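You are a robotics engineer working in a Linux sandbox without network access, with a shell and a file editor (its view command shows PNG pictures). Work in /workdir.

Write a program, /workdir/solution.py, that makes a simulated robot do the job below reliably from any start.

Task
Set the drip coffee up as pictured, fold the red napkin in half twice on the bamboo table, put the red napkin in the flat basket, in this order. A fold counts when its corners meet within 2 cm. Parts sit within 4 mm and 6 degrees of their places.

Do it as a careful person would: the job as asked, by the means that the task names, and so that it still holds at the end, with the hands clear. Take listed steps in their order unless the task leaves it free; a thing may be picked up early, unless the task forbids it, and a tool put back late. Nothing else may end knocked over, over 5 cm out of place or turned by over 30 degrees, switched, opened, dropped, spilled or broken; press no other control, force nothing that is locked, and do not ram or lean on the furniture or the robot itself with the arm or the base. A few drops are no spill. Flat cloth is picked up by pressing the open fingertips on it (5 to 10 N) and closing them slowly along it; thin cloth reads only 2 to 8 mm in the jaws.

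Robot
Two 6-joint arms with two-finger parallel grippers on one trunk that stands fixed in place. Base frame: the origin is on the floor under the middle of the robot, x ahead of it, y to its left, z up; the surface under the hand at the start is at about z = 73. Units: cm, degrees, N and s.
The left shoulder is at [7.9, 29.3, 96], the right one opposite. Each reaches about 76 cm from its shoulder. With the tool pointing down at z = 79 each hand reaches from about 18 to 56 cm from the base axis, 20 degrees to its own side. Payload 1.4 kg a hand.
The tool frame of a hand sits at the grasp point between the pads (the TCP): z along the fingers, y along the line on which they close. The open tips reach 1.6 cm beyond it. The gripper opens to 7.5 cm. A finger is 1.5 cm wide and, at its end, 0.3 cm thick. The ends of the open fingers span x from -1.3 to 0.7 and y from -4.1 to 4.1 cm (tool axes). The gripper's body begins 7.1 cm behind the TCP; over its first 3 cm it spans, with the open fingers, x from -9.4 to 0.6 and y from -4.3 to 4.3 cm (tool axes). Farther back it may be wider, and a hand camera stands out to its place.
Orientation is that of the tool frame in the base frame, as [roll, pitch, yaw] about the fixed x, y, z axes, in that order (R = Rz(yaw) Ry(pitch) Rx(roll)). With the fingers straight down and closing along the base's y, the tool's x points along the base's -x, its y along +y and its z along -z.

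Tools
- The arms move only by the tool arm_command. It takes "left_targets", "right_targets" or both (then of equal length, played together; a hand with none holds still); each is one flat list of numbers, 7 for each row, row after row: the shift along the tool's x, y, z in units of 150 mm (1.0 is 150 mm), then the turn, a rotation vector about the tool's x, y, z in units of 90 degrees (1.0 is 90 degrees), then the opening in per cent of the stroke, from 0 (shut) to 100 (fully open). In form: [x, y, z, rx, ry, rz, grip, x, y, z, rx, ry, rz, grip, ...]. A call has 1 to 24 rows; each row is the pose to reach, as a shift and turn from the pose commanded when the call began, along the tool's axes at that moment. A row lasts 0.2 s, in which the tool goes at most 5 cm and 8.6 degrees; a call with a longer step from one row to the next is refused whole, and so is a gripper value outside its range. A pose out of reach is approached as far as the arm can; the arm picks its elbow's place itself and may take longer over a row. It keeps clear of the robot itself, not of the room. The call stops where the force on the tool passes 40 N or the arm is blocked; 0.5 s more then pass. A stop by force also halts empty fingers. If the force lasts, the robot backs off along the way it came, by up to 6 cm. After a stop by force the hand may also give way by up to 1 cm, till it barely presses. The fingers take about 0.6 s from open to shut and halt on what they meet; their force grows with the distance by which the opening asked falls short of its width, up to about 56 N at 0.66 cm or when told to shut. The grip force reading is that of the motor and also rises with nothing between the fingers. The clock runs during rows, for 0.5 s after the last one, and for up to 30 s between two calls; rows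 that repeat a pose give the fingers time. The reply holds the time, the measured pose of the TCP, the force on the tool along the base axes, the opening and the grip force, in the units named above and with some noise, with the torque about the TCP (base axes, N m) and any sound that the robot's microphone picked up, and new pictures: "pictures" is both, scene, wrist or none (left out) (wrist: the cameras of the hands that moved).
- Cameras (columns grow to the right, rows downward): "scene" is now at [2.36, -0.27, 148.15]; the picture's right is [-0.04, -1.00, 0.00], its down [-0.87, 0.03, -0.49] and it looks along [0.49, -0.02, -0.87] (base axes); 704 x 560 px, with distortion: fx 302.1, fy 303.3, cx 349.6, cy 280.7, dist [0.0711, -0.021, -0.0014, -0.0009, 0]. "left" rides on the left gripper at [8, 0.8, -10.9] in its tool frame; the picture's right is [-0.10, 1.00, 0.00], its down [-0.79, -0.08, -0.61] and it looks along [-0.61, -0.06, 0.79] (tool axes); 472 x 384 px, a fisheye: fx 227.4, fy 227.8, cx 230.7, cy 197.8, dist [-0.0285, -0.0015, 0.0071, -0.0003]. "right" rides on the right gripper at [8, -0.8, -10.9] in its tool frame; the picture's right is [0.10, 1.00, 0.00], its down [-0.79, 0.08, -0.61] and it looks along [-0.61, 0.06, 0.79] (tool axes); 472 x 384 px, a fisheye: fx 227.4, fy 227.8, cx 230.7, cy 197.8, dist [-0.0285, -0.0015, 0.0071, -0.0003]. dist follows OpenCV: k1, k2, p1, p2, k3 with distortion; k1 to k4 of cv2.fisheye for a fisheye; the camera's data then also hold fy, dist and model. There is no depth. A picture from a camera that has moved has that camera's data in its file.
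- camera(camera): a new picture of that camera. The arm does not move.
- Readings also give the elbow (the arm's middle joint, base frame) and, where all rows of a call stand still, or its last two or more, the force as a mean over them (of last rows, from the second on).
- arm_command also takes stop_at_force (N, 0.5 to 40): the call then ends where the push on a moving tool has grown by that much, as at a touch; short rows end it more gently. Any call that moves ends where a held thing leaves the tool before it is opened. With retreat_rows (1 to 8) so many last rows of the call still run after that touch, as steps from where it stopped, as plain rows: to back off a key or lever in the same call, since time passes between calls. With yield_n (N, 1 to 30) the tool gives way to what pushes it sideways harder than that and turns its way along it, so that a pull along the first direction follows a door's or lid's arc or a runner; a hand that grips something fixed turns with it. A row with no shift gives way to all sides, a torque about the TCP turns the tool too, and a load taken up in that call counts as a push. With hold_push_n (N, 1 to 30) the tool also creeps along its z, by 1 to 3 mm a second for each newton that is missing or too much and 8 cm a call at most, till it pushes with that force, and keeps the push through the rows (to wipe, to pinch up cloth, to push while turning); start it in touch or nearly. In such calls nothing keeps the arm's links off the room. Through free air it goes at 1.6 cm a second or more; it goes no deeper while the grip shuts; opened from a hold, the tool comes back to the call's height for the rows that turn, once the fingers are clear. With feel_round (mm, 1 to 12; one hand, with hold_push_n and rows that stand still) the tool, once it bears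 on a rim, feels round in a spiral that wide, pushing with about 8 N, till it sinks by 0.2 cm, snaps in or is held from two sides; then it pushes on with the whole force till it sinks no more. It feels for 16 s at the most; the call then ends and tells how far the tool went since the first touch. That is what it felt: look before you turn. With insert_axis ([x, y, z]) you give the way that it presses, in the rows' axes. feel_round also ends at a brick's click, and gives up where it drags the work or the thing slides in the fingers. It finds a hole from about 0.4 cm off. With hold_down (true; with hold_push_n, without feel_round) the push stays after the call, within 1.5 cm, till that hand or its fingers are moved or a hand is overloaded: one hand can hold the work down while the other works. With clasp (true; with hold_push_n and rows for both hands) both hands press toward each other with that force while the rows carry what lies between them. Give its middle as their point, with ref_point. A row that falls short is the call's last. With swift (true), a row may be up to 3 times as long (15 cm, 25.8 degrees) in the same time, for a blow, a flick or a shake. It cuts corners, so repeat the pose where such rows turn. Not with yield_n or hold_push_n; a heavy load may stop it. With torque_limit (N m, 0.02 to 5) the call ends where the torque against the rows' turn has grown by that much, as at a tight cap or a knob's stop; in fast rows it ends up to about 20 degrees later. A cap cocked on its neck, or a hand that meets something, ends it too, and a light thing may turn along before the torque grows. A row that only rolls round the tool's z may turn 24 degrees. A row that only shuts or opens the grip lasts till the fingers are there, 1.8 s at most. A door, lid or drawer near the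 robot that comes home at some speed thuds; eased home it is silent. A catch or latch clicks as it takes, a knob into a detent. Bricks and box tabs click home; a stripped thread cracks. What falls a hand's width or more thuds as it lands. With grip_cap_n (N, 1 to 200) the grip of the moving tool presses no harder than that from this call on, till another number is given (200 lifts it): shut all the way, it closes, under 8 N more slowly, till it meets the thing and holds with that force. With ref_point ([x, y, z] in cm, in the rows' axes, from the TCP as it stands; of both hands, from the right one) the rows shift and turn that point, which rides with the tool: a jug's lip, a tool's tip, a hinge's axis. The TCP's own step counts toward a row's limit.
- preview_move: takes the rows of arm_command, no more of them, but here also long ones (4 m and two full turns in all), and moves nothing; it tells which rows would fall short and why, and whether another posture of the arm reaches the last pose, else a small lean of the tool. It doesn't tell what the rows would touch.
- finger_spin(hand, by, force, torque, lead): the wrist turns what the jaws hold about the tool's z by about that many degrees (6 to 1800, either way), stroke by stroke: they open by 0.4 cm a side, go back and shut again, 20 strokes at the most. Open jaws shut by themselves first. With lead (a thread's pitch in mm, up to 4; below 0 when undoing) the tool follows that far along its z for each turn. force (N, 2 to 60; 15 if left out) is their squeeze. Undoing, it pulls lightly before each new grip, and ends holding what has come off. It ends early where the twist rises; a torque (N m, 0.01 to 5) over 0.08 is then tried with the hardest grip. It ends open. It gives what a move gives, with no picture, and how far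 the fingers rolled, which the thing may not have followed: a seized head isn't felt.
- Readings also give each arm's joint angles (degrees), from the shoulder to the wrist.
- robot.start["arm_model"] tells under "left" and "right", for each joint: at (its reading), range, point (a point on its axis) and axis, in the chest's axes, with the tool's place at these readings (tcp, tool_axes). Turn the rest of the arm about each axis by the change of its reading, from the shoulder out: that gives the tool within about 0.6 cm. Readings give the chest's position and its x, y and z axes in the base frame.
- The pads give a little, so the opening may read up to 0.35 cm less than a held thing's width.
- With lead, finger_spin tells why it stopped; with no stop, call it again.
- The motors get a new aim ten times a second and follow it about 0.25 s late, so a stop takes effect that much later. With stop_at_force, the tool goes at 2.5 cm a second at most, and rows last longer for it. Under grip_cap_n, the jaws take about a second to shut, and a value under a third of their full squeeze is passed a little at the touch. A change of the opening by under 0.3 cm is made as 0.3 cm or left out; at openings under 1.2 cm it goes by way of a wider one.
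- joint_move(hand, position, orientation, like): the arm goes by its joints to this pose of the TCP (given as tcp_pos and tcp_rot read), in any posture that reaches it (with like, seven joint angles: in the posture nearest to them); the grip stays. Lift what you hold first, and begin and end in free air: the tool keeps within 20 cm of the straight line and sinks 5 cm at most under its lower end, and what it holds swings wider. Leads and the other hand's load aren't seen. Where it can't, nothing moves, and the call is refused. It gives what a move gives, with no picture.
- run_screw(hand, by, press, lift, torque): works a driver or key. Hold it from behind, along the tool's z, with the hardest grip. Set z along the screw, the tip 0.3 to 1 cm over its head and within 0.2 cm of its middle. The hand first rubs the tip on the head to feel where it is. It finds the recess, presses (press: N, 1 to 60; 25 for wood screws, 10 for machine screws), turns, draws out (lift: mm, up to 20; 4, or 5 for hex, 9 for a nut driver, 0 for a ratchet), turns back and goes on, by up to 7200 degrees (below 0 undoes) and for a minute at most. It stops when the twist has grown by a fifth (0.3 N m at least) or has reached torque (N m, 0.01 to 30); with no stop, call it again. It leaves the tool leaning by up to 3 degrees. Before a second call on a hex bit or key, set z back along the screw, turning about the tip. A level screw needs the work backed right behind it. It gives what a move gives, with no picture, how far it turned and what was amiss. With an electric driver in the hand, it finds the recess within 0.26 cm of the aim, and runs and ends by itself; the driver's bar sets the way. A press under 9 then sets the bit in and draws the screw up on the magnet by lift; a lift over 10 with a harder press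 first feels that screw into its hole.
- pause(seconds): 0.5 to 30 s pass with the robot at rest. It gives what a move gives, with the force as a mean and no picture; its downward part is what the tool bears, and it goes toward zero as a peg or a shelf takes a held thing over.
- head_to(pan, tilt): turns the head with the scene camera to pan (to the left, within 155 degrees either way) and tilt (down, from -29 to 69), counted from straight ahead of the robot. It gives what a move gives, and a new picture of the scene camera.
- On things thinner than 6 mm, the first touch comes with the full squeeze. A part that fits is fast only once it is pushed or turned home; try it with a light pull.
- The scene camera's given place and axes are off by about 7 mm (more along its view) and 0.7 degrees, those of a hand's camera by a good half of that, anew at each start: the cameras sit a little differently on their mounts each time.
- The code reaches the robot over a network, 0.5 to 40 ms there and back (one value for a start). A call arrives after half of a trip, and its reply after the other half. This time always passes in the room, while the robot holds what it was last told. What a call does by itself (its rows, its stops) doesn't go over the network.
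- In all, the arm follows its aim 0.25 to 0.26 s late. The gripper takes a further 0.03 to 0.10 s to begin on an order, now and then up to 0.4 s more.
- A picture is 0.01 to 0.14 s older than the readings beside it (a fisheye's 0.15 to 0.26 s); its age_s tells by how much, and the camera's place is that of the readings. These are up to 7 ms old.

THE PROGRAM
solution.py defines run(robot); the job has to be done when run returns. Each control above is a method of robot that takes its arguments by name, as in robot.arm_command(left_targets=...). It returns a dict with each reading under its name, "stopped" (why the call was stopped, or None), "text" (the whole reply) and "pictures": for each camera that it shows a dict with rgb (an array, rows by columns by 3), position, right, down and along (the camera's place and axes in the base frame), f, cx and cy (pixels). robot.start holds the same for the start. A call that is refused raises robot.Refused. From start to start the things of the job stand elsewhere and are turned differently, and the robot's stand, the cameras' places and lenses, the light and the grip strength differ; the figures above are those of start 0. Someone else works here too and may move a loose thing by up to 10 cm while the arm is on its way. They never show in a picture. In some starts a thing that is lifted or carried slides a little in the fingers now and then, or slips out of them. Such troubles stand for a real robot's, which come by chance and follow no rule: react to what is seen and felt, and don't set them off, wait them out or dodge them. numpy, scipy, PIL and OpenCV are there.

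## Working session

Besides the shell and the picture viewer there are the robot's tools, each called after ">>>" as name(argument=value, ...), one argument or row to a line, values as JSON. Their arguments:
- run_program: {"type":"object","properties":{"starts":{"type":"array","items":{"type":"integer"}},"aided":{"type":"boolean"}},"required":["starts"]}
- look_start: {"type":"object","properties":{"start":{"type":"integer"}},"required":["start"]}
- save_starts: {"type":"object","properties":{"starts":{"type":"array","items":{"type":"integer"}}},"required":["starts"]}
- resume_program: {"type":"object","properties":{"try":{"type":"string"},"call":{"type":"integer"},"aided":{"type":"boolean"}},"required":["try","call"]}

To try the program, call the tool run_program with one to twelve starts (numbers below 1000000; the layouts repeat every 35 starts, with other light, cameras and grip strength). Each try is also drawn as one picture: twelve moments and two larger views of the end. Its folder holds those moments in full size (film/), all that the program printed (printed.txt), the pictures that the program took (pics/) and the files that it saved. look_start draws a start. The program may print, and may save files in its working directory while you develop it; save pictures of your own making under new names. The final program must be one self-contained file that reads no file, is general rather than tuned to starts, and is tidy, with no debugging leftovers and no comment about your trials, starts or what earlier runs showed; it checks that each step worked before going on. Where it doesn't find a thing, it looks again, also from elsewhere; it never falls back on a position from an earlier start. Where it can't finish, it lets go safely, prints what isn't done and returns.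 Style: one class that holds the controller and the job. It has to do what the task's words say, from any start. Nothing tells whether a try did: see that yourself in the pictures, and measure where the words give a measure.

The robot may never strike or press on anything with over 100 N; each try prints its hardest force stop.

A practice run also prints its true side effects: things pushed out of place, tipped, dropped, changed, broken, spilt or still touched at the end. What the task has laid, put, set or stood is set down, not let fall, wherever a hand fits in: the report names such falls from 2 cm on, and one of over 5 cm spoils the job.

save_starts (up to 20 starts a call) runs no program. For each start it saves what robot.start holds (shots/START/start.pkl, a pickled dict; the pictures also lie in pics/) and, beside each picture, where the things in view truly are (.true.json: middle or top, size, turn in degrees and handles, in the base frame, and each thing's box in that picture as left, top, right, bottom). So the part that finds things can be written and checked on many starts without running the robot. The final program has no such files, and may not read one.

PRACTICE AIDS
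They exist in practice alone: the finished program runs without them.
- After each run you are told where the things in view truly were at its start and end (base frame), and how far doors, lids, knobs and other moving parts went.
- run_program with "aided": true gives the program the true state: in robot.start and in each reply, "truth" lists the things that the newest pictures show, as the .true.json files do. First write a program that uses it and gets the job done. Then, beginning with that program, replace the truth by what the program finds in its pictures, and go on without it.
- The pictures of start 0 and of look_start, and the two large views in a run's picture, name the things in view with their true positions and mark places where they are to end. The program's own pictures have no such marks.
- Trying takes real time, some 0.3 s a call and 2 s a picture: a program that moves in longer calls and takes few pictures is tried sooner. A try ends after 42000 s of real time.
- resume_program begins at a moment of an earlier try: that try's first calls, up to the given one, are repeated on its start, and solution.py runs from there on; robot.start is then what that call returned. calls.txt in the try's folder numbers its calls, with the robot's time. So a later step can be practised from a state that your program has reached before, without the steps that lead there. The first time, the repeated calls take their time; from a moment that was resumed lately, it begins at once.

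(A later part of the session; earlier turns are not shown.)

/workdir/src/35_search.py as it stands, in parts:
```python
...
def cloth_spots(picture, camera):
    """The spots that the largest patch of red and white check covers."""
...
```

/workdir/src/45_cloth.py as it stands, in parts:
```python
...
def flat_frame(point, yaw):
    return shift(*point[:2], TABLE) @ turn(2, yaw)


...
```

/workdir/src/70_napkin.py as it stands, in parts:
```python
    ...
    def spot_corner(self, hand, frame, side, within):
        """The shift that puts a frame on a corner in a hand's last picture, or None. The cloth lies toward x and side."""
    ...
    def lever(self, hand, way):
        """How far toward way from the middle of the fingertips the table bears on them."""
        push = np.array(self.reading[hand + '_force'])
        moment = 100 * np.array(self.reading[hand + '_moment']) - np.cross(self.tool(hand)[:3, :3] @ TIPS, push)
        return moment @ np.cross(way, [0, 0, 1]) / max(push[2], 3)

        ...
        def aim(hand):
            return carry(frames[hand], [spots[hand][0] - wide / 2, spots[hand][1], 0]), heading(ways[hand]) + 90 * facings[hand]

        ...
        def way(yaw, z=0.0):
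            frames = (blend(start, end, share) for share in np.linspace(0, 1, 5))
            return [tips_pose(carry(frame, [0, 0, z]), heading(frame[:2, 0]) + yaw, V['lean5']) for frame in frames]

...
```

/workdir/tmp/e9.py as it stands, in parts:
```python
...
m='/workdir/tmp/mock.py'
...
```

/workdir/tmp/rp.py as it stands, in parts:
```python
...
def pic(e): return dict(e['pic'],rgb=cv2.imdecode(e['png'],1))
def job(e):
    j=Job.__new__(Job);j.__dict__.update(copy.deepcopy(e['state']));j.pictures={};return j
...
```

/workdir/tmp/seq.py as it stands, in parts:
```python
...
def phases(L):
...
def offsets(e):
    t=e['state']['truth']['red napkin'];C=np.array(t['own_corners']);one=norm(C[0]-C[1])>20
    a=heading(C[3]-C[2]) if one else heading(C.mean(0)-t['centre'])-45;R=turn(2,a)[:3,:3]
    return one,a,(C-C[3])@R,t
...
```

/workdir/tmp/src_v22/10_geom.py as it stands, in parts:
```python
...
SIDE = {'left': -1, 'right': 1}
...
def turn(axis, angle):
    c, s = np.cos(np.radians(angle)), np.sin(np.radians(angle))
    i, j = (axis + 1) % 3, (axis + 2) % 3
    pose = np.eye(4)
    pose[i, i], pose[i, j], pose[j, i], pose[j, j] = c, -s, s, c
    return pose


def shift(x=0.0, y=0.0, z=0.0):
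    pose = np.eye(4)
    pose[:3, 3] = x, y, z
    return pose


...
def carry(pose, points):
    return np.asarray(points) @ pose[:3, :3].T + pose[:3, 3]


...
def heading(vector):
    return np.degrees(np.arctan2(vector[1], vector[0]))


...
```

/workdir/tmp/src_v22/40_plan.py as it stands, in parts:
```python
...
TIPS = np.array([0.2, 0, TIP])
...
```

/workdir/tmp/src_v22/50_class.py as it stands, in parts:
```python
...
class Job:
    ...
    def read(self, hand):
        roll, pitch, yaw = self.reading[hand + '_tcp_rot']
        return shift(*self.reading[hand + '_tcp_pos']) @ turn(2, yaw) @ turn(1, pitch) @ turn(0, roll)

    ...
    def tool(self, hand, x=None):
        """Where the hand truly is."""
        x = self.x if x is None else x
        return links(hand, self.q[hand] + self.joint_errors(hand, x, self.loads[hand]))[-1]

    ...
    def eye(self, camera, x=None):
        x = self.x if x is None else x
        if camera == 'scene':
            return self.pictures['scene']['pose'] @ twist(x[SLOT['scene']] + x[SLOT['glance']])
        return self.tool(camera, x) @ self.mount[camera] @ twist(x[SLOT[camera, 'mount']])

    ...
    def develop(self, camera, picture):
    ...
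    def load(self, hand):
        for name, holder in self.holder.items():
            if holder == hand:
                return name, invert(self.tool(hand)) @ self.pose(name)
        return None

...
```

View /workdir/tmp/a.png

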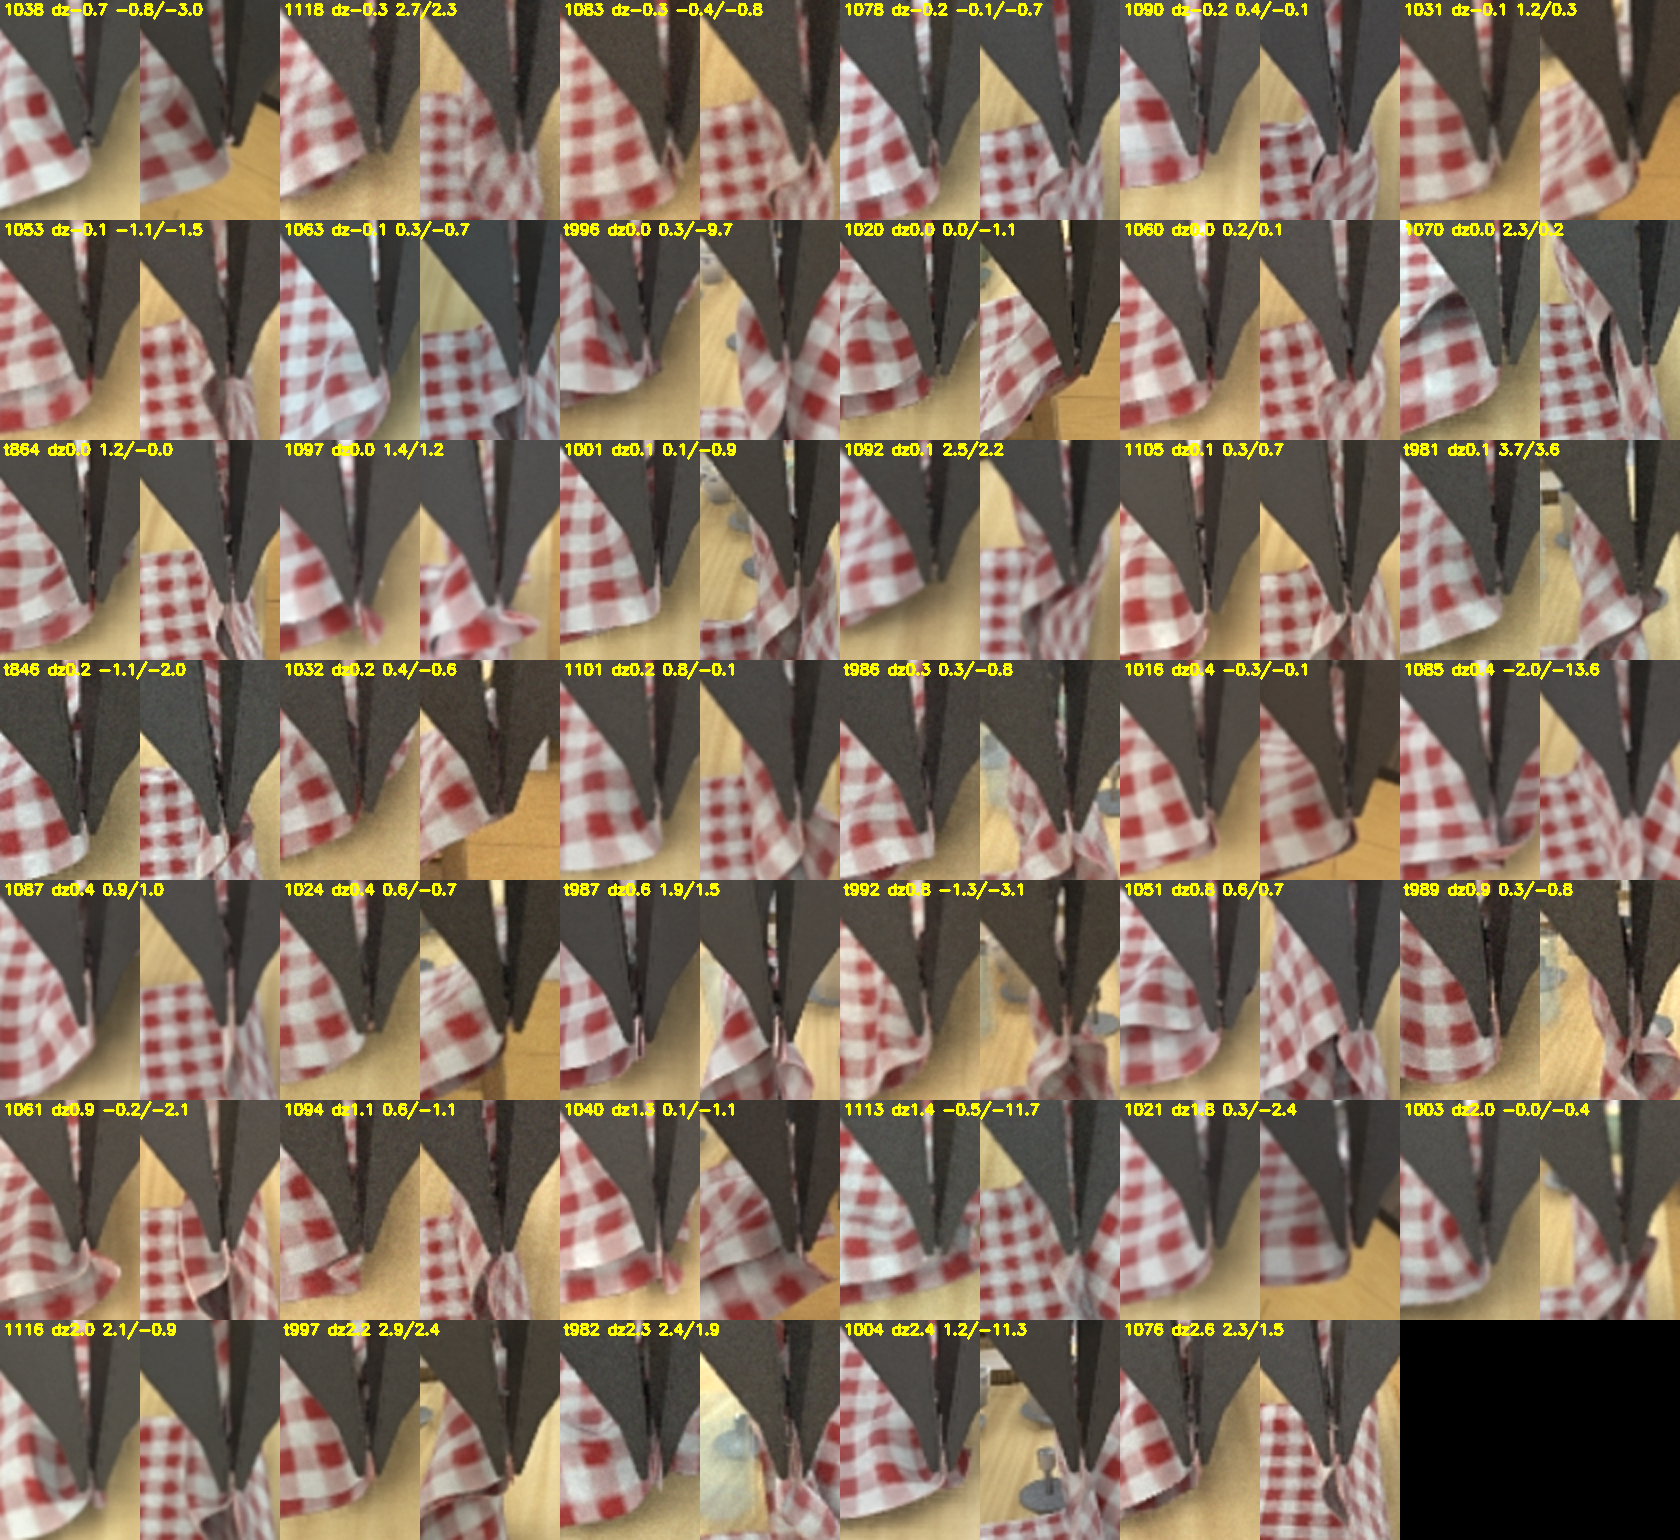

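```bash
cd /workdir/tmp && cat > f59.py <<'EOF'
# f59.py RUN...: side hem beside the left fingers after the fold-2 pinch vs where the corners land (relative to the tip at release)
from seq import *
D=[]
for run in sys.argv[1:]:
  for d in sorted(glob.glob('/workdir/runs/'+run+'_*')):
    L=load(d.split('/')[-1]);P=phases(L);F=[e for t,e in P if t=='F2' and not offsets(e)[0]]
    E=[e for e in L if 'second_fold' in e['where'] and e['cam']=='left']
    I=[n for n,e in enumerate(E) if e['where'].endswith('pressed')]
    if not I or not F: continue
    i=I[-1];r=next((n for n in range(i+1,len(E)) if E[n]['where'].endswith('rise')),None)
    e2=E[r];j2=job(e2);one,a,C2,_=offsets(e2);R=turn(2,a)[:3,:3];Cf=offsets(F[-1])[2]
    if j2.reading['left_finger_gap']>.5 or Cf[2,0]<-8: continue
    prof=[]
    for e in (E[i],E[r-1],E[r]):
        j=job(e);p=j.develop('left',pic(e));tip=carry(j.tool('left'),TIPS)
        S=(cloth_spots(p,j.eye('left'))-tip)@R
        for lo,hi in ((-.3,.7),(.7,2),(2,4)):
            B=S[(S[:,0]>lo)&(S[:,0]<hi)];prof.append(np.quantile(B[:,1],.99) if len(B) else np.nan)
    o=max(n for n,e in enumerate(E) if e['where'].endswith('open_toward'));e=E[o-1];j=job(e);p=j.develop('left',pic(e));C=np.array(e['state']['truth']['red napkin']['own_corners']);tip=carry(j.tool('left'),TIPS)
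    fr=flat_frame(C[3],a+180);k=j.spot_corner('left',fr,1,4)
    if k is None: continue
    t=(tip-fr[:3,3]-k)@R;H=(C-C[3])@R;seen=np.maximum(H[0],0)
    tv=t[1]+seen[1];tu=t[0]+seen[0]
    row=[*prof,tv,H[1,1]-tv,H[2,1]-tv,Cf[1,1]-tv,Cf[2,1]-tv,Cf[1,0]-tu,Cf[2,0]-tu,seen[1]];D.append(row)
    print(run,d[-4:],' '.join('%4.1f'%v for v in prof),'| tipv %4.1f held %4.1f %4.1f fin %4.1f %4.1f | u %4.1f %4.1f seen %.1f'%tuple(row[9:]))
D=np.array(D);pickle.dump(D,open('f59.pkl','wb'))
for y,name in ((D[:,10:12].mean(1),'held'),(D[:,12:14].mean(1),'fin'),(D[:,14:16].mean(1),'u')):
    for c in range(9):
        ok=np.isfinite(D[:,c]);p=np.polyfit(D[ok,c],y[ok],1);print(name,c,'n',ok.sum(),'mean %.2f sdx %.2f slope %.2f sd %.2f>%.2f'%(D[ok,c].mean(),D[ok,c].std(),p[0],y[ok].std(),(y[ok]-np.polyval(p,D[ok,c])).std()))
EOF
python3 f59.py 046 047 048 049
```

```text
046 1001  1.0  0.8  0.8  0.8  1.4  1.3  0.5  0.5  0.6 | tipv -0.8 held  0.9 -0.2 fin  1.3  0.8 | u  2.3  1.3 seen 0.0
046 1003  1.1  1.1  1.1  1.3  1.7  1.6  0.4  0.5  0.5 | tipv -0.1 held  0.2  0.3 fin  1.6  0.4 | u  2.6  2.2 seen 1.3
046 t981  1.0  1.0  1.0  1.3  1.2  1.2  0.6  0.6  1.0 | tipv  0.5 held -0.5 -0.9 fin  0.1 -0.6 | u  6.3  6.1 seen 1.4
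046 t982  nan  nan  0.7  0.6  0.8  0.7 -0.1  0.3  0.4 | tipv -0.7 held  1.3 -5.7 fin -1.1 -3.7 | u  5.5  5.0 seen 0.0
046 t986  0.7  1.0  0.8  nan  0.2  0.5  0.0  0.5  0.7 | tipv -0.7 held  0.7 -0.4 fin  1.5  1.4 | u  2.8  1.6 seen 0.6
046 t987  nan  nan  1.0  0.8  0.7  0.9  0.2  0.7  0.8 | tipv -1.2 held  0.4 -0.0 fin  1.3  2.0 | u  4.0  3.6 seen 0.5
046 t989  1.0  1.0  1.0  1.2  1.4  1.1  0.9  1.0  0.6 | tipv -0.5 held  0.7 -0.3 fin  1.5  2.0 | u  3.0  1.8 seen 0.4
046 t992  0.8  1.0  0.7  0.7  0.7  0.7 -0.6  0.4  0.6 | tipv  1.4 held -0.6 -0.2 fin  1.6  0.8 | u  2.4  0.6 seen 3.4
046 t997  1.0  0.8  0.9  1.0  1.2  1.1  0.4  0.7  0.8 | tipv -0.9 held -1.0  0.4 fin  0.0 -0.2 | u  5.1  4.7 seen 0.4
047 1016  1.2  1.3  1.4  1.5  1.4  1.3  0.7  0.8  1.0 | tipv -0.4 held -0.8  0.5 fin -0.6  0.9 | u  3.0  3.1 seen 1.3
047 1020  1.0  0.9  0.8  1.2  1.2  1.2  0.2  0.4  0.4 | tipv -1.2 held  0.2 -0.7 fin  0.5  0.5 | u  3.1  1.9 seen 0.0
047 1021  0.8  0.8  0.8  0.9  0.9  1.0  0.0  0.5  0.6 | tipv -0.2 held -1.3 -0.1 fin -0.2  0.6 | u  4.3  1.6 seen 1.1
047 1024  0.9  1.0  1.2  1.6  1.9  1.9  0.3  0.9  1.1 | tipv -0.2 held -1.1  0.5 fin  0.6  1.2 | u  3.5  2.2 seen 1.4
047 1031  0.9  0.9  0.8  1.0  1.2  1.3  0.7  0.9  0.9 | tipv -1.3 held  0.3  0.5 fin  0.5  0.9 | u  3.9  3.0 seen 1.2
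047 1032  0.8  0.8  0.8  1.0  1.1  1.1 -0.1  0.3  0.7 | tipv -1.0 held -0.9 -0.1 fin -0.5  0.6 | u  3.6  2.7 seen 0.9
047 1038  1.2  1.1  1.2  1.5  1.5  1.8  0.5  0.8  1.1 | tipv  1.1 held  0.1  0.6 fin  1.3  1.2 | u  2.2  0.0 seen 2.9
047 1040  0.9  0.9  0.9  0.8  1.0  1.0  0.9  0.7  0.7 | tipv -1.2 held  0.1  0.6 fin  0.6  1.7 | u  3.1  1.9 seen 0.0
048 1051  0.9  0.8  0.9  1.0  1.1  0.3  0.3  0.8  1.0 | tipv -1.0 held -0.5  0.6 fin  0.0  1.3 | u  2.7  2.7 seen 0.0
048 1053  0.7  0.8  0.8  0.9  0.9  0.7  0.4  0.7  0.9 | tipv  0.1 held -0.0  1.2 fin  0.2  1.1 | u  3.5  3.1 seen 0.0
048 1060  1.0  1.0  1.1  1.0  1.2  1.1  0.3  0.6  0.7 | tipv -0.6 held  0.2  1.2 fin  0.8  1.0 | u  4.2  4.2 seen 0.1
048 1061  1.2  1.5  1.5  1.5  1.8  2.1  1.7  1.9  2.0 | tipv -1.1 held  0.9  0.9 fin  2.3  2.4 | u  1.2 -0.7 seen 0.0
048 1063  0.9  0.9  0.8  1.5  1.6  1.5  0.3  0.9  1.2 | tipv -0.5 held  0.1  0.0 fin  0.6  1.6 | u  3.4  2.3 seen 0.0
048 1070  0.8  0.9  1.0  1.0  1.1  1.2 -0.4  0.2  0.7 | tipv  1.3 held -2.9 -2.0 fin -3.0 -0.1 | u  7.6  5.5 seen 0.0
048 1076  nan  nan  0.4  0.8  1.0  1.4 -0.0  0.5  0.7 | tipv -1.6 held  0.6  1.2 fin  0.6  1.1 | u  4.1  3.3 seen 0.0
048 1078  nan  nan  1.0  nan  1.0  1.0  0.5  0.8  0.9 | tipv -0.5 held  0.5  0.8 fin  0.9  1.5 | u  3.4  2.8 seen 0.0
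048 1083  0.9  1.1  1.2  1.3  1.4  1.4  0.6  0.9  1.0 | tipv -0.7 held  1.2  1.0 fin  1.0  1.6 | u  3.6  3.2 seen 0.0
048 t846  0.5  0.7  0.5  0.8  0.9  0.9 -0.1  0.2  0.2 | tipv  0.2 held  0.5 -1.3 fin  0.4  0.1 | u  3.3  2.4 seen 0.0
048 t864  1.0  0.9  0.8  0.9  1.1  1.1  0.4  0.8  0.9 | tipv -0.4 held -1.8 -0.3 fin -0.4  0.8 | u  3.7  2.5 seen 1.4
049 1087  1.3  1.1  1.1  nan  0.2 -0.1 -0.8 -0.0  0.5 | tipv -0.2 held  0.6 -0.4 fin  1.9  0.7 | u  3.3  3.4 seen 0.8
049 1090  0.8  0.8  0.8  0.9  1.0  0.7  0.6  0.6  0.5 | tipv -0.7 held -0.5  0.7 fin  0.5  1.6 | u  3.3  2.8 seen 0.1
049 1092  0.8  0.7  0.7  1.3  1.4  1.4  nan -0.4  0.2 | tipv -1.7 held  0.6  0.3 fin  0.1  0.4 | u  4.4  4.1 seen 0.0
049 1094  nan  nan  1.0  1.1  1.3  1.3  1.3  1.3  1.3 | tipv -0.3 held -1.2  0.7 fin  0.2  2.4 | u  2.7  1.0 seen 1.2
049 1097  0.8  0.8  0.7  nan  0.4  0.7  0.7  0.4  0.7 | tipv -0.9 held -0.0  0.6 fin  0.4  1.5 | u  3.6  3.4 seen 0.0
049 1101  1.2  1.0  0.9  1.1  1.0  1.1  1.0  1.2  1.1 | tipv -0.8 held  0.5 -0.1 fin  0.8  0.1 | u  2.8  1.9 seen 0.5
049 1105  1.0  1.0  0.9  1.1  1.3  1.1  0.6  0.9  1.0 | tipv -1.0 held  0.8  0.4 fin  1.4  1.0 | u  2.5  2.9 seen 0.0
049 1116  1.2  1.0  1.0  1.1  1.3  1.4  0.7  1.2  1.2 | tipv  0.5 held -0.1 -0.2 fin  0.8  1.6 | u  4.9  1.9 seen 2.1
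049 1118  1.0  0.8  0.7  1.0  1.0  1.1  nan -0.1  0.2 | tipv -1.4 held  0.8 -0.1 fin  0.9  0.2 | u  5.0  4.6 seen 0.0
held 0 n 32 mean 0.95 sdx 0.16 slope 0.82 sd 0.64>0.63
held 1 n 32 mean 0.94 sdx 0.17 slope 0.81 sd 0.64>0.63
held 2 n 37 mean 0.91 sdx 0.22 slope 0.55 sd 0.72>0.71
held 3 n 33 mean 1.08 sdx 0.24 slope 0.90 sd 0.76>0.72
held 4 n 37 mean 1.13 sdx 0.38 slope 0.27 sd 0.72>0.72
held 5 n 37 mean 1.12 sdx 0.42 slope 0.28 sd 0.72>0.71
held 6 n 35 mean 0.38 sdx 0.48 slope 0.66 sd 0.74>0.67
held 7 n 37 mean 0.65 sdx 0.42 slope 0.43 sd 0.72>0.70
held 8 n 37 mean 0.79 sdx 0.35 slope 0.46 sd 0.72>0.71
fin 0 n 32 mean 0.95 sdx 0.16 slope 1.30 sd 0.70>0.66
fin 1 n 32 mean 0.94 sdx 0.17 slope 1.82 sd 0.70>0.62
fin 2 n 37 mean 0.91 sdx 0.22 slope 1.29 sd 0.85>0.80
fin 3 n 33 mean 1.08 sdx 0.24 slope 1.21 sd 0.88>0.83
fin 4 n 37 mean 1.13 sdx 0.38 slope 0.27 sd 0.85>0.84
fin 5 n 37 mean 1.12 sdx 0.42 slope 0.33 sd 0.85>0.84
fin 6 n 35 mean 0.38 sdx 0.48 slope 0.69 sd 0.87>0.80
fin 7 n 37 mean 0.65 sdx 0.42 slope 0.89 sd 0.85>0.77
fin 8 n 37 mean 0.79 sdx 0.35 slope 0.96 sd 0.85>0.78
u 0 n 32 mean 0.95 sdx 0.16 slope -1.27 sd 1.26>1.24
u 1 n 32 mean 0.94 sdx 0.17 slope -2.80 sd 1.26>1.16
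u 2 n 37 mean 0.91 sdx 0.22 slope -1.49 sd 1.24>1.20
u 3 n 33 mean 1.08 sdx 0.24 slope -1.22 sd 1.30>1.27
u 4 n 37 mean 1.13 sdx 0.38 slope -0.65 sd 1.24>1.22
u 5 n 37 mean 1.12 sdx 0.42 slope -0.62 sd 1.24>1.22
u 6 n 35 mean 0.38 sdx 0.48 slope -0.92 sd 1.23>1.15
u 7 n 37 mean 0.65 sdx 0.42 slope -1.45 sd 1.24>1.09
u 8 n 37 mean 0.79 sdx 0.35 slope -1.37 sd 1.24>1.15
```

```bash
cd /workdir/tmp && cat > f60.py <<'EOF'
# f60.py RUN...: left tip v relative to the seen corner at the fold-2 waypoints
from seq import *
import re
for run in sys.argv[1:]:
  for d in sorted(glob.glob('/workdir/runs/'+run+'_*')):
    L=load(d.split('/')[-1]);P=phases(L);F=[e for t,e in P if t=='F2' and not offsets(e)[0]]
    if not F: continue
    E=[e for e in L if 'second_fold' in e['where'] and e['cam']=='left'];i=max(n for n,e in enumerate(E) if e['where'].endswith('open_toward'))
    Cf=offsets(F[-1])[2];pl=[x for t_,x in P if t_=='pinl'][-1];a=offsets(pl)[1];R=turn(2,a)[:3,:3];s=''
    for e in E[i-4:i+1]:
        j=job(e);p=j.develop('left',pic(e));C=np.array(e['state']['truth']['red napkin']['own_corners']);tip=carry(j.tool('left'),TIPS)
        fr=flat_frame(C[3],a+180);k=j.spot_corner('left',fr,1,4)
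        if k is None: s+='    None    |';continue
        t=(tip-fr[:3,3]-k)@R;H=(C-C[3])@R;s+=' %4.1f (%4.1f %4.1f %4.1f) |'%(t[1],H[0,1],H[1,1],H[2,1])
    j=job(E[i-2]);way=turn(2,heading(carry(j.tool('left'),TIPS)-carry(j.tool('right'),TIPS)))[:3,0];pull=[side*way@(j.read(h)-j.aim[h])[:3,3] for h,side in SIDE.items()]
    o=open(d+'/out.txt').read();m=re.findall(r'@ pressed l obs \d+ miss (\[.*?\])',o)
    print(run,d[-4:],s,'fin %4.1f %4.1f %4.1f'%tuple(Cf[:3,1]),'pull %.2f %.2f'%tuple(pull),m[-1],'sep %.1f'%norm(carry(j.tool('left'),TIPS)-carry(j.tool('right'),TIPS)))
EOF
python3 f60.py 048 049
```

```text
048 1051  -1.0 (-1.7 -1.3 -0.3) | -0.9 (-1.7 -1.2 -0.2) | -1.0 (-1.6 -1.3 -0.3) | -1.0 (-1.3 -1.5 -0.4) | -1.2 (-1.2 -1.1 -0.9) | fin -1.3 -1.0  0.3 pull 0.18 0.15 [ 0.06 -0.02] sep 10.9
048 1053  -0.4 (-0.8 -0.7  0.5) | -0.3 (-0.9 -0.7  0.6) | -0.0 (-0.8 -0.1  1.1) |  0.1 (-0.8  0.0  1.3) |    None    | fin -0.1  0.3  1.1 pull 0.05 0.14 [0.1  0.15] sep 11.3
048 1060  -1.3 (-0.3 -1.6 -0.6) | -0.9 (-0.2 -0.9 -0.0) | -0.7 (-0.1 -0.4  0.6) | -0.7 ( 0.1 -0.4  0.6) | -0.9 ( 0.2 -0.4  0.5) | fin  0.3  0.2  0.4 pull -0.04 0.05 [-0.12  0.  ] sep 11.3
048 1061  -1.7 (-4.0 -1.0 -1.0) | -1.4 (-4.0 -0.6 -0.6) | -1.4 (-3.6 -0.3 -0.4) | -1.1 (-3.3 -0.2 -0.2) | -2.3 (-3.2  1.1  1.3) | fin -3.3  1.2  1.3 pull 0.24 0.12 [ 0.14 -0.14] sep 10.7
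048 1063  -0.4 (-0.7 -0.5 -0.6) | -0.8 (-0.7 -0.8 -0.9) | -0.5 (-0.6 -0.3 -0.3) | -0.5 (-0.3 -0.5 -0.5) | -1.0 (-0.3 -0.7 -1.0) | fin -0.1  0.1  1.0 pull 0.15 0.35 [-0.06  0.08] sep 10.8
048 1070  -0.7 (-1.2 -3.9 -0.0) | -0.6 (-1.2 -3.8 -0.1) | -0.8 (-0.9 -4.6 -0.4) |  1.3 (-0.9 -1.7 -0.8) | -1.4 (-0.8 -1.6  0.2) | fin -0.7 -1.8  1.2 pull 0.21 0.29 [-0.04  0.04] sep 10.8
048 1076  -0.6 (-1.3  0.0  0.6) | -1.2 (-1.2 -0.6 -0.1) | -1.8 (-0.7 -1.1 -0.7) | -1.6 (-0.6 -1.0 -0.4) | -1.8 (-0.6 -1.2 -0.2) | fin -0.5 -0.9 -0.5 pull 0.62 0.37 [-0.09  0.1 ] sep 10.3
048 1078  -0.8 (-0.4 -0.4 -0.1) | -0.5 (-0.5 -0.2  0.1) | -0.4 (-0.4  0.0  0.3) | -0.5 (-0.3  0.0  0.3) | -0.8 ( 0.0  0.1  0.9) | fin  0.1  0.4  1.1 pull 0.09 0.25 [0.01 0.11] sep 11.1
048 1083  -1.1 (-1.2 -0.1 -0.2) | -0.9 (-1.1  0.3  0.1) | -0.8 (-1.1  0.4  0.2) | -0.7 (-0.9  0.5  0.3) | -0.8 (-0.5 -0.1  0.5) | fin -0.3  0.3  0.9 pull 0.10 0.06 [0.17 0.01] sep 11.1
048 t846  -0.2 (-1.5  0.8 -1.1) | -0.7 (-1.5  0.0 -1.8) | -0.6 (-1.2  0.1 -1.8) |  0.2 (-1.1  0.7 -1.1) |    None    | fin -0.4  0.6  0.3 pull 0.65 0.52 [-0.18  0.06] sep 10.3
048 t864  -1.1 ( 0.7 -1.9 -0.3) | -1.0 ( 0.7 -2.0 -0.4) | -1.7 ( 1.1 -2.2 -0.7) | -1.8 ( 1.4 -2.2 -0.6) | -2.0 ( 1.3 -1.8 -0.4) | fin  1.4 -0.7  0.4 pull 0.33 0.25 [-0.05 -0.13] sep 10.5
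049 1085  -1.7 (-0.0 -1.7 -11.6) | -1.6 (-0.0 -1.5 -11.1) | -1.5 (-0.0 -1.3 -10.8) | -1.2 ( 0.3 -1.0 -10.6) | -1.9 ( 0.3 -0.5 -10.6) | fin  0.4  0.2 -6.7 pull 0.58 0.13 [-0.09 -0.07] sep 10.4
049 1087  -0.6 ( 0.8  0.7 -0.3) | -0.7 ( 0.8  0.6 -0.4) | -1.0 ( 0.9  0.5 -0.5) | -1.0 ( 0.8  0.4 -0.6) | -1.6 ( 1.1  0.7 -0.2) | fin  1.1  1.7  0.6 pull 0.19 0.36 [0.17 0.01] sep 10.7
049 1090  -0.7 (-0.4 -1.3 -0.0) | -0.7 (-0.5 -1.2  0.1) | -0.7 ( 0.0 -1.1  0.1) | -0.8 ( 0.1 -1.2 -0.0) |    None    | fin  0.2 -0.2  0.9 pull 0.07 0.13 [0.14 0.11] sep 11.1
049 1092  -1.8 (-1.2 -1.3 -1.6) | -2.1 (-1.0 -1.6 -1.9) | -2.1 (-0.4 -1.5 -1.8) | -1.7 (-0.3 -1.2 -1.4) | -2.3 (-0.4 -1.3 -1.3) | fin -0.2 -1.6 -1.4 pull 1.29 1.05 [-0.09  0.11] sep 9.2
049 1094  -1.5 (-0.1 -2.6 -0.8) | -1.6 ( 0.0 -2.5 -0.8) | -2.2 ( 1.1 -2.2 -0.5) | -1.5 ( 1.2 -1.5  0.4) | -1.8 ( 1.3 -1.2  1.8) | fin  1.4 -0.1  2.0 pull 0.54 0.24 [ 0.01 -0.  ] sep 10.5
049 1097  -0.8 (-0.9 -0.9 -0.3) | -0.8 (-0.9 -0.9 -0.3) | -0.8 (-0.4 -0.9 -0.3) | -0.9 (-0.3 -0.9 -0.3) | -0.9 (-0.3 -1.4 -1.1) | fin -0.3 -0.5  0.6 pull 0.04 0.16 [0.07 0.03] sep 11.1
049 1101  -1.2 (-0.3 -0.4 -1.0) | -1.2 (-0.3 -0.3 -0.9) | -1.3 ( 0.1 -0.4 -1.0) | -1.3 ( 0.5 -0.3 -0.9) | -1.5 ( 0.5 -0.4 -1.0) | fin  0.6 -0.0 -0.7 pull 0.35 0.24 [ 0.03 -0.06] sep 10.8
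049 1105  -1.9 (-1.3 -1.2 -1.6) | -1.9 (-1.3 -1.1 -1.6) | -2.0 (-0.9 -1.1 -1.5) | -1.0 (-0.8 -0.2 -0.6) | -1.8 (-0.6  0.3 -0.2) | fin -0.6  0.4  0.0 pull 1.08 0.05 [ 0.15 -0.01] sep 10.3
049 1113  -1.3 (-1.7 -0.9 -10.8) | -1.1 (-1.6 -0.8 -9.4) | -1.2 (-1.3 -0.8 -9.6) | -1.2 (-1.0 -0.8 -9.4) | -1.3 (-0.9 -0.2 -9.5) | fin -1.1 -0.0 -7.3 pull 0.26 0.29 [ 0.03 -0.03] sep 10.6
049 1116  -1.1 ( 1.3  0.2  0.1) | -1.0 ( 1.3  0.3  0.2) | -1.6 ( 2.0  0.2  0.1) | -1.5 ( 2.1  0.5  0.4) | -1.3 ( 2.0  0.7  0.0) | fin  2.2  1.3  2.2 pull 0.29 0.15 [-0.09 -0.04] sep 11.0
049 1118  -1.6 (-0.8 -1.1 -1.9) | -1.7 (-0.7 -1.0 -1.8) | -1.7 ( 0.0 -0.9 -1.7) | -1.4 ( 0.0 -0.6 -1.4) | -1.7 ( 0.0 -1.2 -1.9) | fin  0.1 -0.5 -1.2 pull 0.89 0.47 [-0.1   0.08] sep 10.1
```

```bash
cd /workdir/tmp && cat > f61.py <<'EOF'
# f61.py RUN...: more predictors of the flap at the fold-2 left pinch
from seq import *
D=[];names='z pt pl depth mvu mvv gap F s sv lev roll0 dzclose sepr'.split()
for run in sys.argv[1:]:
  for d in sorted(glob.glob('/workdir/runs/'+run+'_*')):
    L=load(d.split('/')[-1]);P=phases(L);F=[e for t,e in P if t=='F2' and not offsets(e)[0]]
    E=[e for e in L if 'second_fold' in e['where'] and e['cam']=='left']
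    I=[n for n,e in enumerate(E) if e['where'].endswith('pressed')]
    if not I or not F: continue
    i=I[-1];r=next((n for n in range(i+1,len(E)) if E[n]['where'].endswith('rise')),None)
    e2=E[r];j2=job(e2);one,a,C2,_=offsets(e2);R=turn(2,a)[:3,:3];Cf=offsets(F[-1])[2]
    if j2.reading['left_finger_gap']>.5 or Cf[2,0]<-8 or d[-4:] in('1070','1061','1038','t992','1087','1063'): continue
    j=j2;p=j.develop('left',pic(e2));tip=carry(j.tool('left'),TIPS);z=tip[2]-73;pr=[]
    for h in (0,z):
        S=(cloth_spots(p,shift(z=-h)@j.eye('left'))-tip)@R;B=S[(S[:,0]>.7)&(S[:,0]<2)];pr.append(np.quantile(B[:,1],.99))
    j0,j1=job(E[i]),job(E[r-1]);t0,t1=(carry(q.tool('left'),TIPS) for q in(j0,j1));C0=offsets(E[i])[2]
    p0=j0.develop('left',pic(E[i]));S=(cloth_spots(p0,j0.eye('left'))-t0)@R;B=S[(S[:,1]>-.2)&(S[:,1]<.8)];depth=2.5-np.quantile(B[:,0],.01)
    o=max(n for n,e in enumerate(E) if e['where'].endswith('open_toward'));e=E[o-1];j=job(e);p=j.develop('left',pic(e));C=np.array(e['state']['truth']['red napkin']['own_corners']);tip=carry(j.tool('left'),TIPS)
    fr=flat_frame(C[3],a+180);k=j.spot_corner('left',fr,1,4)
    if k is None: continue
    t=(tip-fr[:3,3]-k)@R;H=(C-C[3])@R;seen=np.maximum(H[0],0);tu=t[0]+seen[0]
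    jr=job([x for t_,x in P if t_=='pinr'][-1]);T=j0.tool('left')
    row=[z,*pr,depth,*((t1-t0)@R)[:2],j2.reading['left_finger_gap'],j2.reading['left_finger_force'],*(C0[1]-C0[2])[:2],j0.lever('left',R[:,0]),np.degrees(T[2,1])*np.sign(T[:3,1]@R[:,0]),t1[2]-t0[2],norm(carry(jr.tool('left'),TIPS)-carry(jr.tool('right'),TIPS)),Cf[1,0]-tu,Cf[2,0]-tu,H[1,0]-tu,H[2,0]-tu];D.append(row)
    print(run,d[-4:],' '.join('%5.2f'%v for v in row))
D=np.array(D);y=D[:,14:16].mean(1)
for c,n in enumerate(names):
    p=np.polyfit(D[:,c],y,1);print(n,'mean %.2f sdx %.2f slope %.2f sd %.2f>%.2f'%(D[:,c].mean(),D[:,c].std(),p[0],y.std(),(y-np.polyval(p,D[:,c])).std()))
EOF
python3 f61.py 046 047 048 049
```

```text
046 1001  1.47  0.48  1.50  3.53  1.96 -0.08  0.22 24.00  1.03  0.14 -0.92  2.04  0.08  9.97  2.34  1.26 -0.25 -0.38
046 1003  1.62  0.49  1.51  3.25  2.00  0.11  0.18 47.10  1.15  0.36 -0.93  2.30  0.18 10.69  2.60  2.19 -0.39 -0.47
046 t981  1.50  0.65  1.66  3.10  2.40  0.04  0.20 57.40  0.94  0.28  0.98  1.77  0.03  9.94  6.28  6.13 -0.26 -0.22
046 t982  1.81  0.35  1.57 -0.69  1.30 -0.18  0.23 57.10  0.32  1.72 -2.00  1.01  0.08  9.04  5.47  4.97 -0.22  0.96
046 t986  1.93  0.53  1.73  3.17  1.83  0.14  0.21 52.80  1.35  0.66  1.03  2.21 -0.00  9.30  2.76  1.65 -0.08 -0.08
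046 t987  1.68  0.66  1.75 -1.04  1.71  0.17  0.24 26.40  0.78 -0.22 -0.29  1.26  0.01  6.45  4.01  3.61 -0.29 -0.36
046 t989  1.03  1.01  1.64  3.33  2.22 -0.23  0.22 58.50  0.37 -0.19 -0.89  0.79 -0.04  8.34  3.03  1.84 -0.17 -0.37
046 t997  0.92  0.72  1.35  3.51  1.96 -0.21  0.22 59.90  0.41 -0.49 -0.10  1.36  0.03  7.23  5.13  4.66 -0.34 -0.31
047 1016  1.57  0.82  1.88  3.54  2.35 -0.01  0.23 57.40 -0.15 -0.49  0.71  1.94  0.05  8.31  2.96  3.11 -0.35 -0.41
047 1020  1.28  0.35  1.28  3.26  2.39 -0.62  0.15 54.00  0.76 -0.27 -0.22  1.46  0.01 10.57  3.08  1.94 -0.36 -0.41
047 1021  2.05  0.47  1.91  3.55  2.02 -0.03  0.24 37.50  0.15 -0.33 -0.65  1.59  0.03  8.65  4.26  1.57 -0.24 -0.37
047 1024  1.00  0.93  1.66  2.94  2.34 -0.55  0.23 37.10 -0.22 -0.46  1.25  1.55 -0.01 10.14  3.51  2.23 -0.35 -0.37
047 1031  1.09  0.91  1.60  3.44  2.41 -0.40  0.28 22.80  0.21  0.07  0.40  2.47  0.05 10.17  3.87  3.03 -0.27 -0.24
047 1032  1.42  0.34  1.48  3.44  1.91 -0.19  0.24 22.80 -0.12 -0.79 -1.58  0.94 -0.02  9.71  3.64  2.69 -0.04 -0.10
047 1040  1.52  0.68  1.75  3.25  2.25 -0.23  0.21 51.60  0.71 -0.62 -0.21  1.18  0.01  8.16  3.12  1.87 -0.19 -0.20
048 1051  1.60  0.84  1.98  3.40  2.29 -0.17  0.18 39.70  1.20 -0.77 -0.78  1.30 -0.03 10.74  2.68  2.73 -0.33 -0.24
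048 1053  1.65  0.74  1.90  3.49  2.10 -0.27  0.22 58.00  0.68 -1.08  0.42  0.17 -0.02 10.63  3.54  3.07 -0.31 -0.23
048 1060  1.62  0.57  1.66  3.28  2.39  0.09  0.25 33.10  0.41 -0.58 -0.30  1.66  0.09 10.11  4.24  4.16 -0.42 -0.44
048 1076  1.72  0.45  1.69 -0.94  2.37 -0.21  0.24 24.90  0.71  0.04 -0.06  2.75  0.04  7.38  4.14  3.32 -0.28 -0.43
048 1078  1.83  0.83  2.05 -1.00  1.59  0.40  0.28 32.00  0.14 -0.33  1.04  1.72  0.07  9.68  3.38  2.81 -0.40 -0.34
048 1083  1.83  0.85  2.04  3.26  2.20 -0.03  0.34 21.20  0.07 -0.21  0.15  2.12  0.03  9.50  3.64  3.21 -0.28 -0.21
048 t846  2.19  0.18  1.58  3.19  2.19 -0.62  0.22 27.30  1.29  0.37 -1.14  1.58 -0.01  8.76  3.28  2.38  0.13 -0.11
048 t864  1.27  0.78  1.67  3.49  2.13 -0.38  0.19 50.90 -0.25 -1.07  1.79  2.93  0.07  9.02  3.65  2.46 -0.33 -0.27
049 1090  0.96  0.58  1.28  3.42  2.31 -0.15  0.29  9.00  0.16 -1.26 -0.28  0.77 -0.02 10.85  3.27  2.77 -0.32 -0.26
049 1092  2.02 -0.41  1.23  3.23  2.17 -0.32  0.17 60.60  0.79 -0.15 -0.32  1.51  0.02  8.19  4.37  4.11 -0.37 -0.31
049 1094  0.81  1.30  1.81 -0.94  2.22 -0.50  0.20 58.00 -0.36 -1.04 -0.55 -0.46 -0.06  9.42  2.71  0.99 -0.87 -0.79
049 1097  1.54  0.44  1.56  3.49  2.14 -0.02  0.22 58.20  0.95 -0.38  0.54  1.20 -0.03  8.02  3.61  3.37 -0.22 -0.21
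049 1101  0.96  1.20  1.83  3.37  2.39 -0.45  0.19 51.20  1.21  0.63 -0.38  1.78 -0.03  9.97  2.83  1.91 -0.36 -0.45
049 1105  1.73  0.91  1.99  3.63  2.33  0.02  0.21 59.50  1.58 -0.23 -0.85  2.72  0.05  7.54  2.53  2.93 -0.06 -0.13
049 1116  0.78  1.18  1.67  3.16  1.94 -0.50  0.21 17.70  0.96  1.12  0.82  1.40 -0.01  9.50  4.90  1.89 -0.50 -0.52
049 1118  1.76 -0.13  1.26  3.19  2.35 -0.38  0.19 54.00  0.83  0.18 -0.63  2.26  0.05  8.57  5.01  4.63 -0.40 -0.44
z mean 1.49 sdx 0.38 slope 0.43 sd 0.98>0.97
pt mean 0.64 sdx 0.36 slope -0.99 sd 0.98>0.92
pl mean 1.66 sdx 0.23 slope -1.18 sd 0.98>0.95
depth mean 2.66 sdx 1.58 slope -0.08 sd 0.98>0.98
mvu mean 2.13 sdx 0.26 slope -0.42 sd 0.98>0.98
mvv mean -0.19 sdx 0.25 slope 0.53 sd 0.98>0.97
gap mean 0.22 sdx 0.04 slope 2.16 sd 0.98>0.98
F mean 42.64 sdx 15.61 slope 0.01 sd 0.98>0.97
s mean 0.58 sdx 0.52 slope -0.06 sd 0.98>0.98
sv mean -0.17 sdx 0.64 slope 0.39 sd 0.98>0.95
lev mean -0.13 sdx 0.85 slope 0.06 sd 0.98>0.98
roll0 mean 1.59 sdx 0.72 slope 0.11 sd 0.98>0.98
dzclose mean 0.02 sdx 0.05 slope 4.52 sd 0.98>0.96
sepr mean 9.18 sdx 1.13 slope -0.20 sd 0.98>0.96
```

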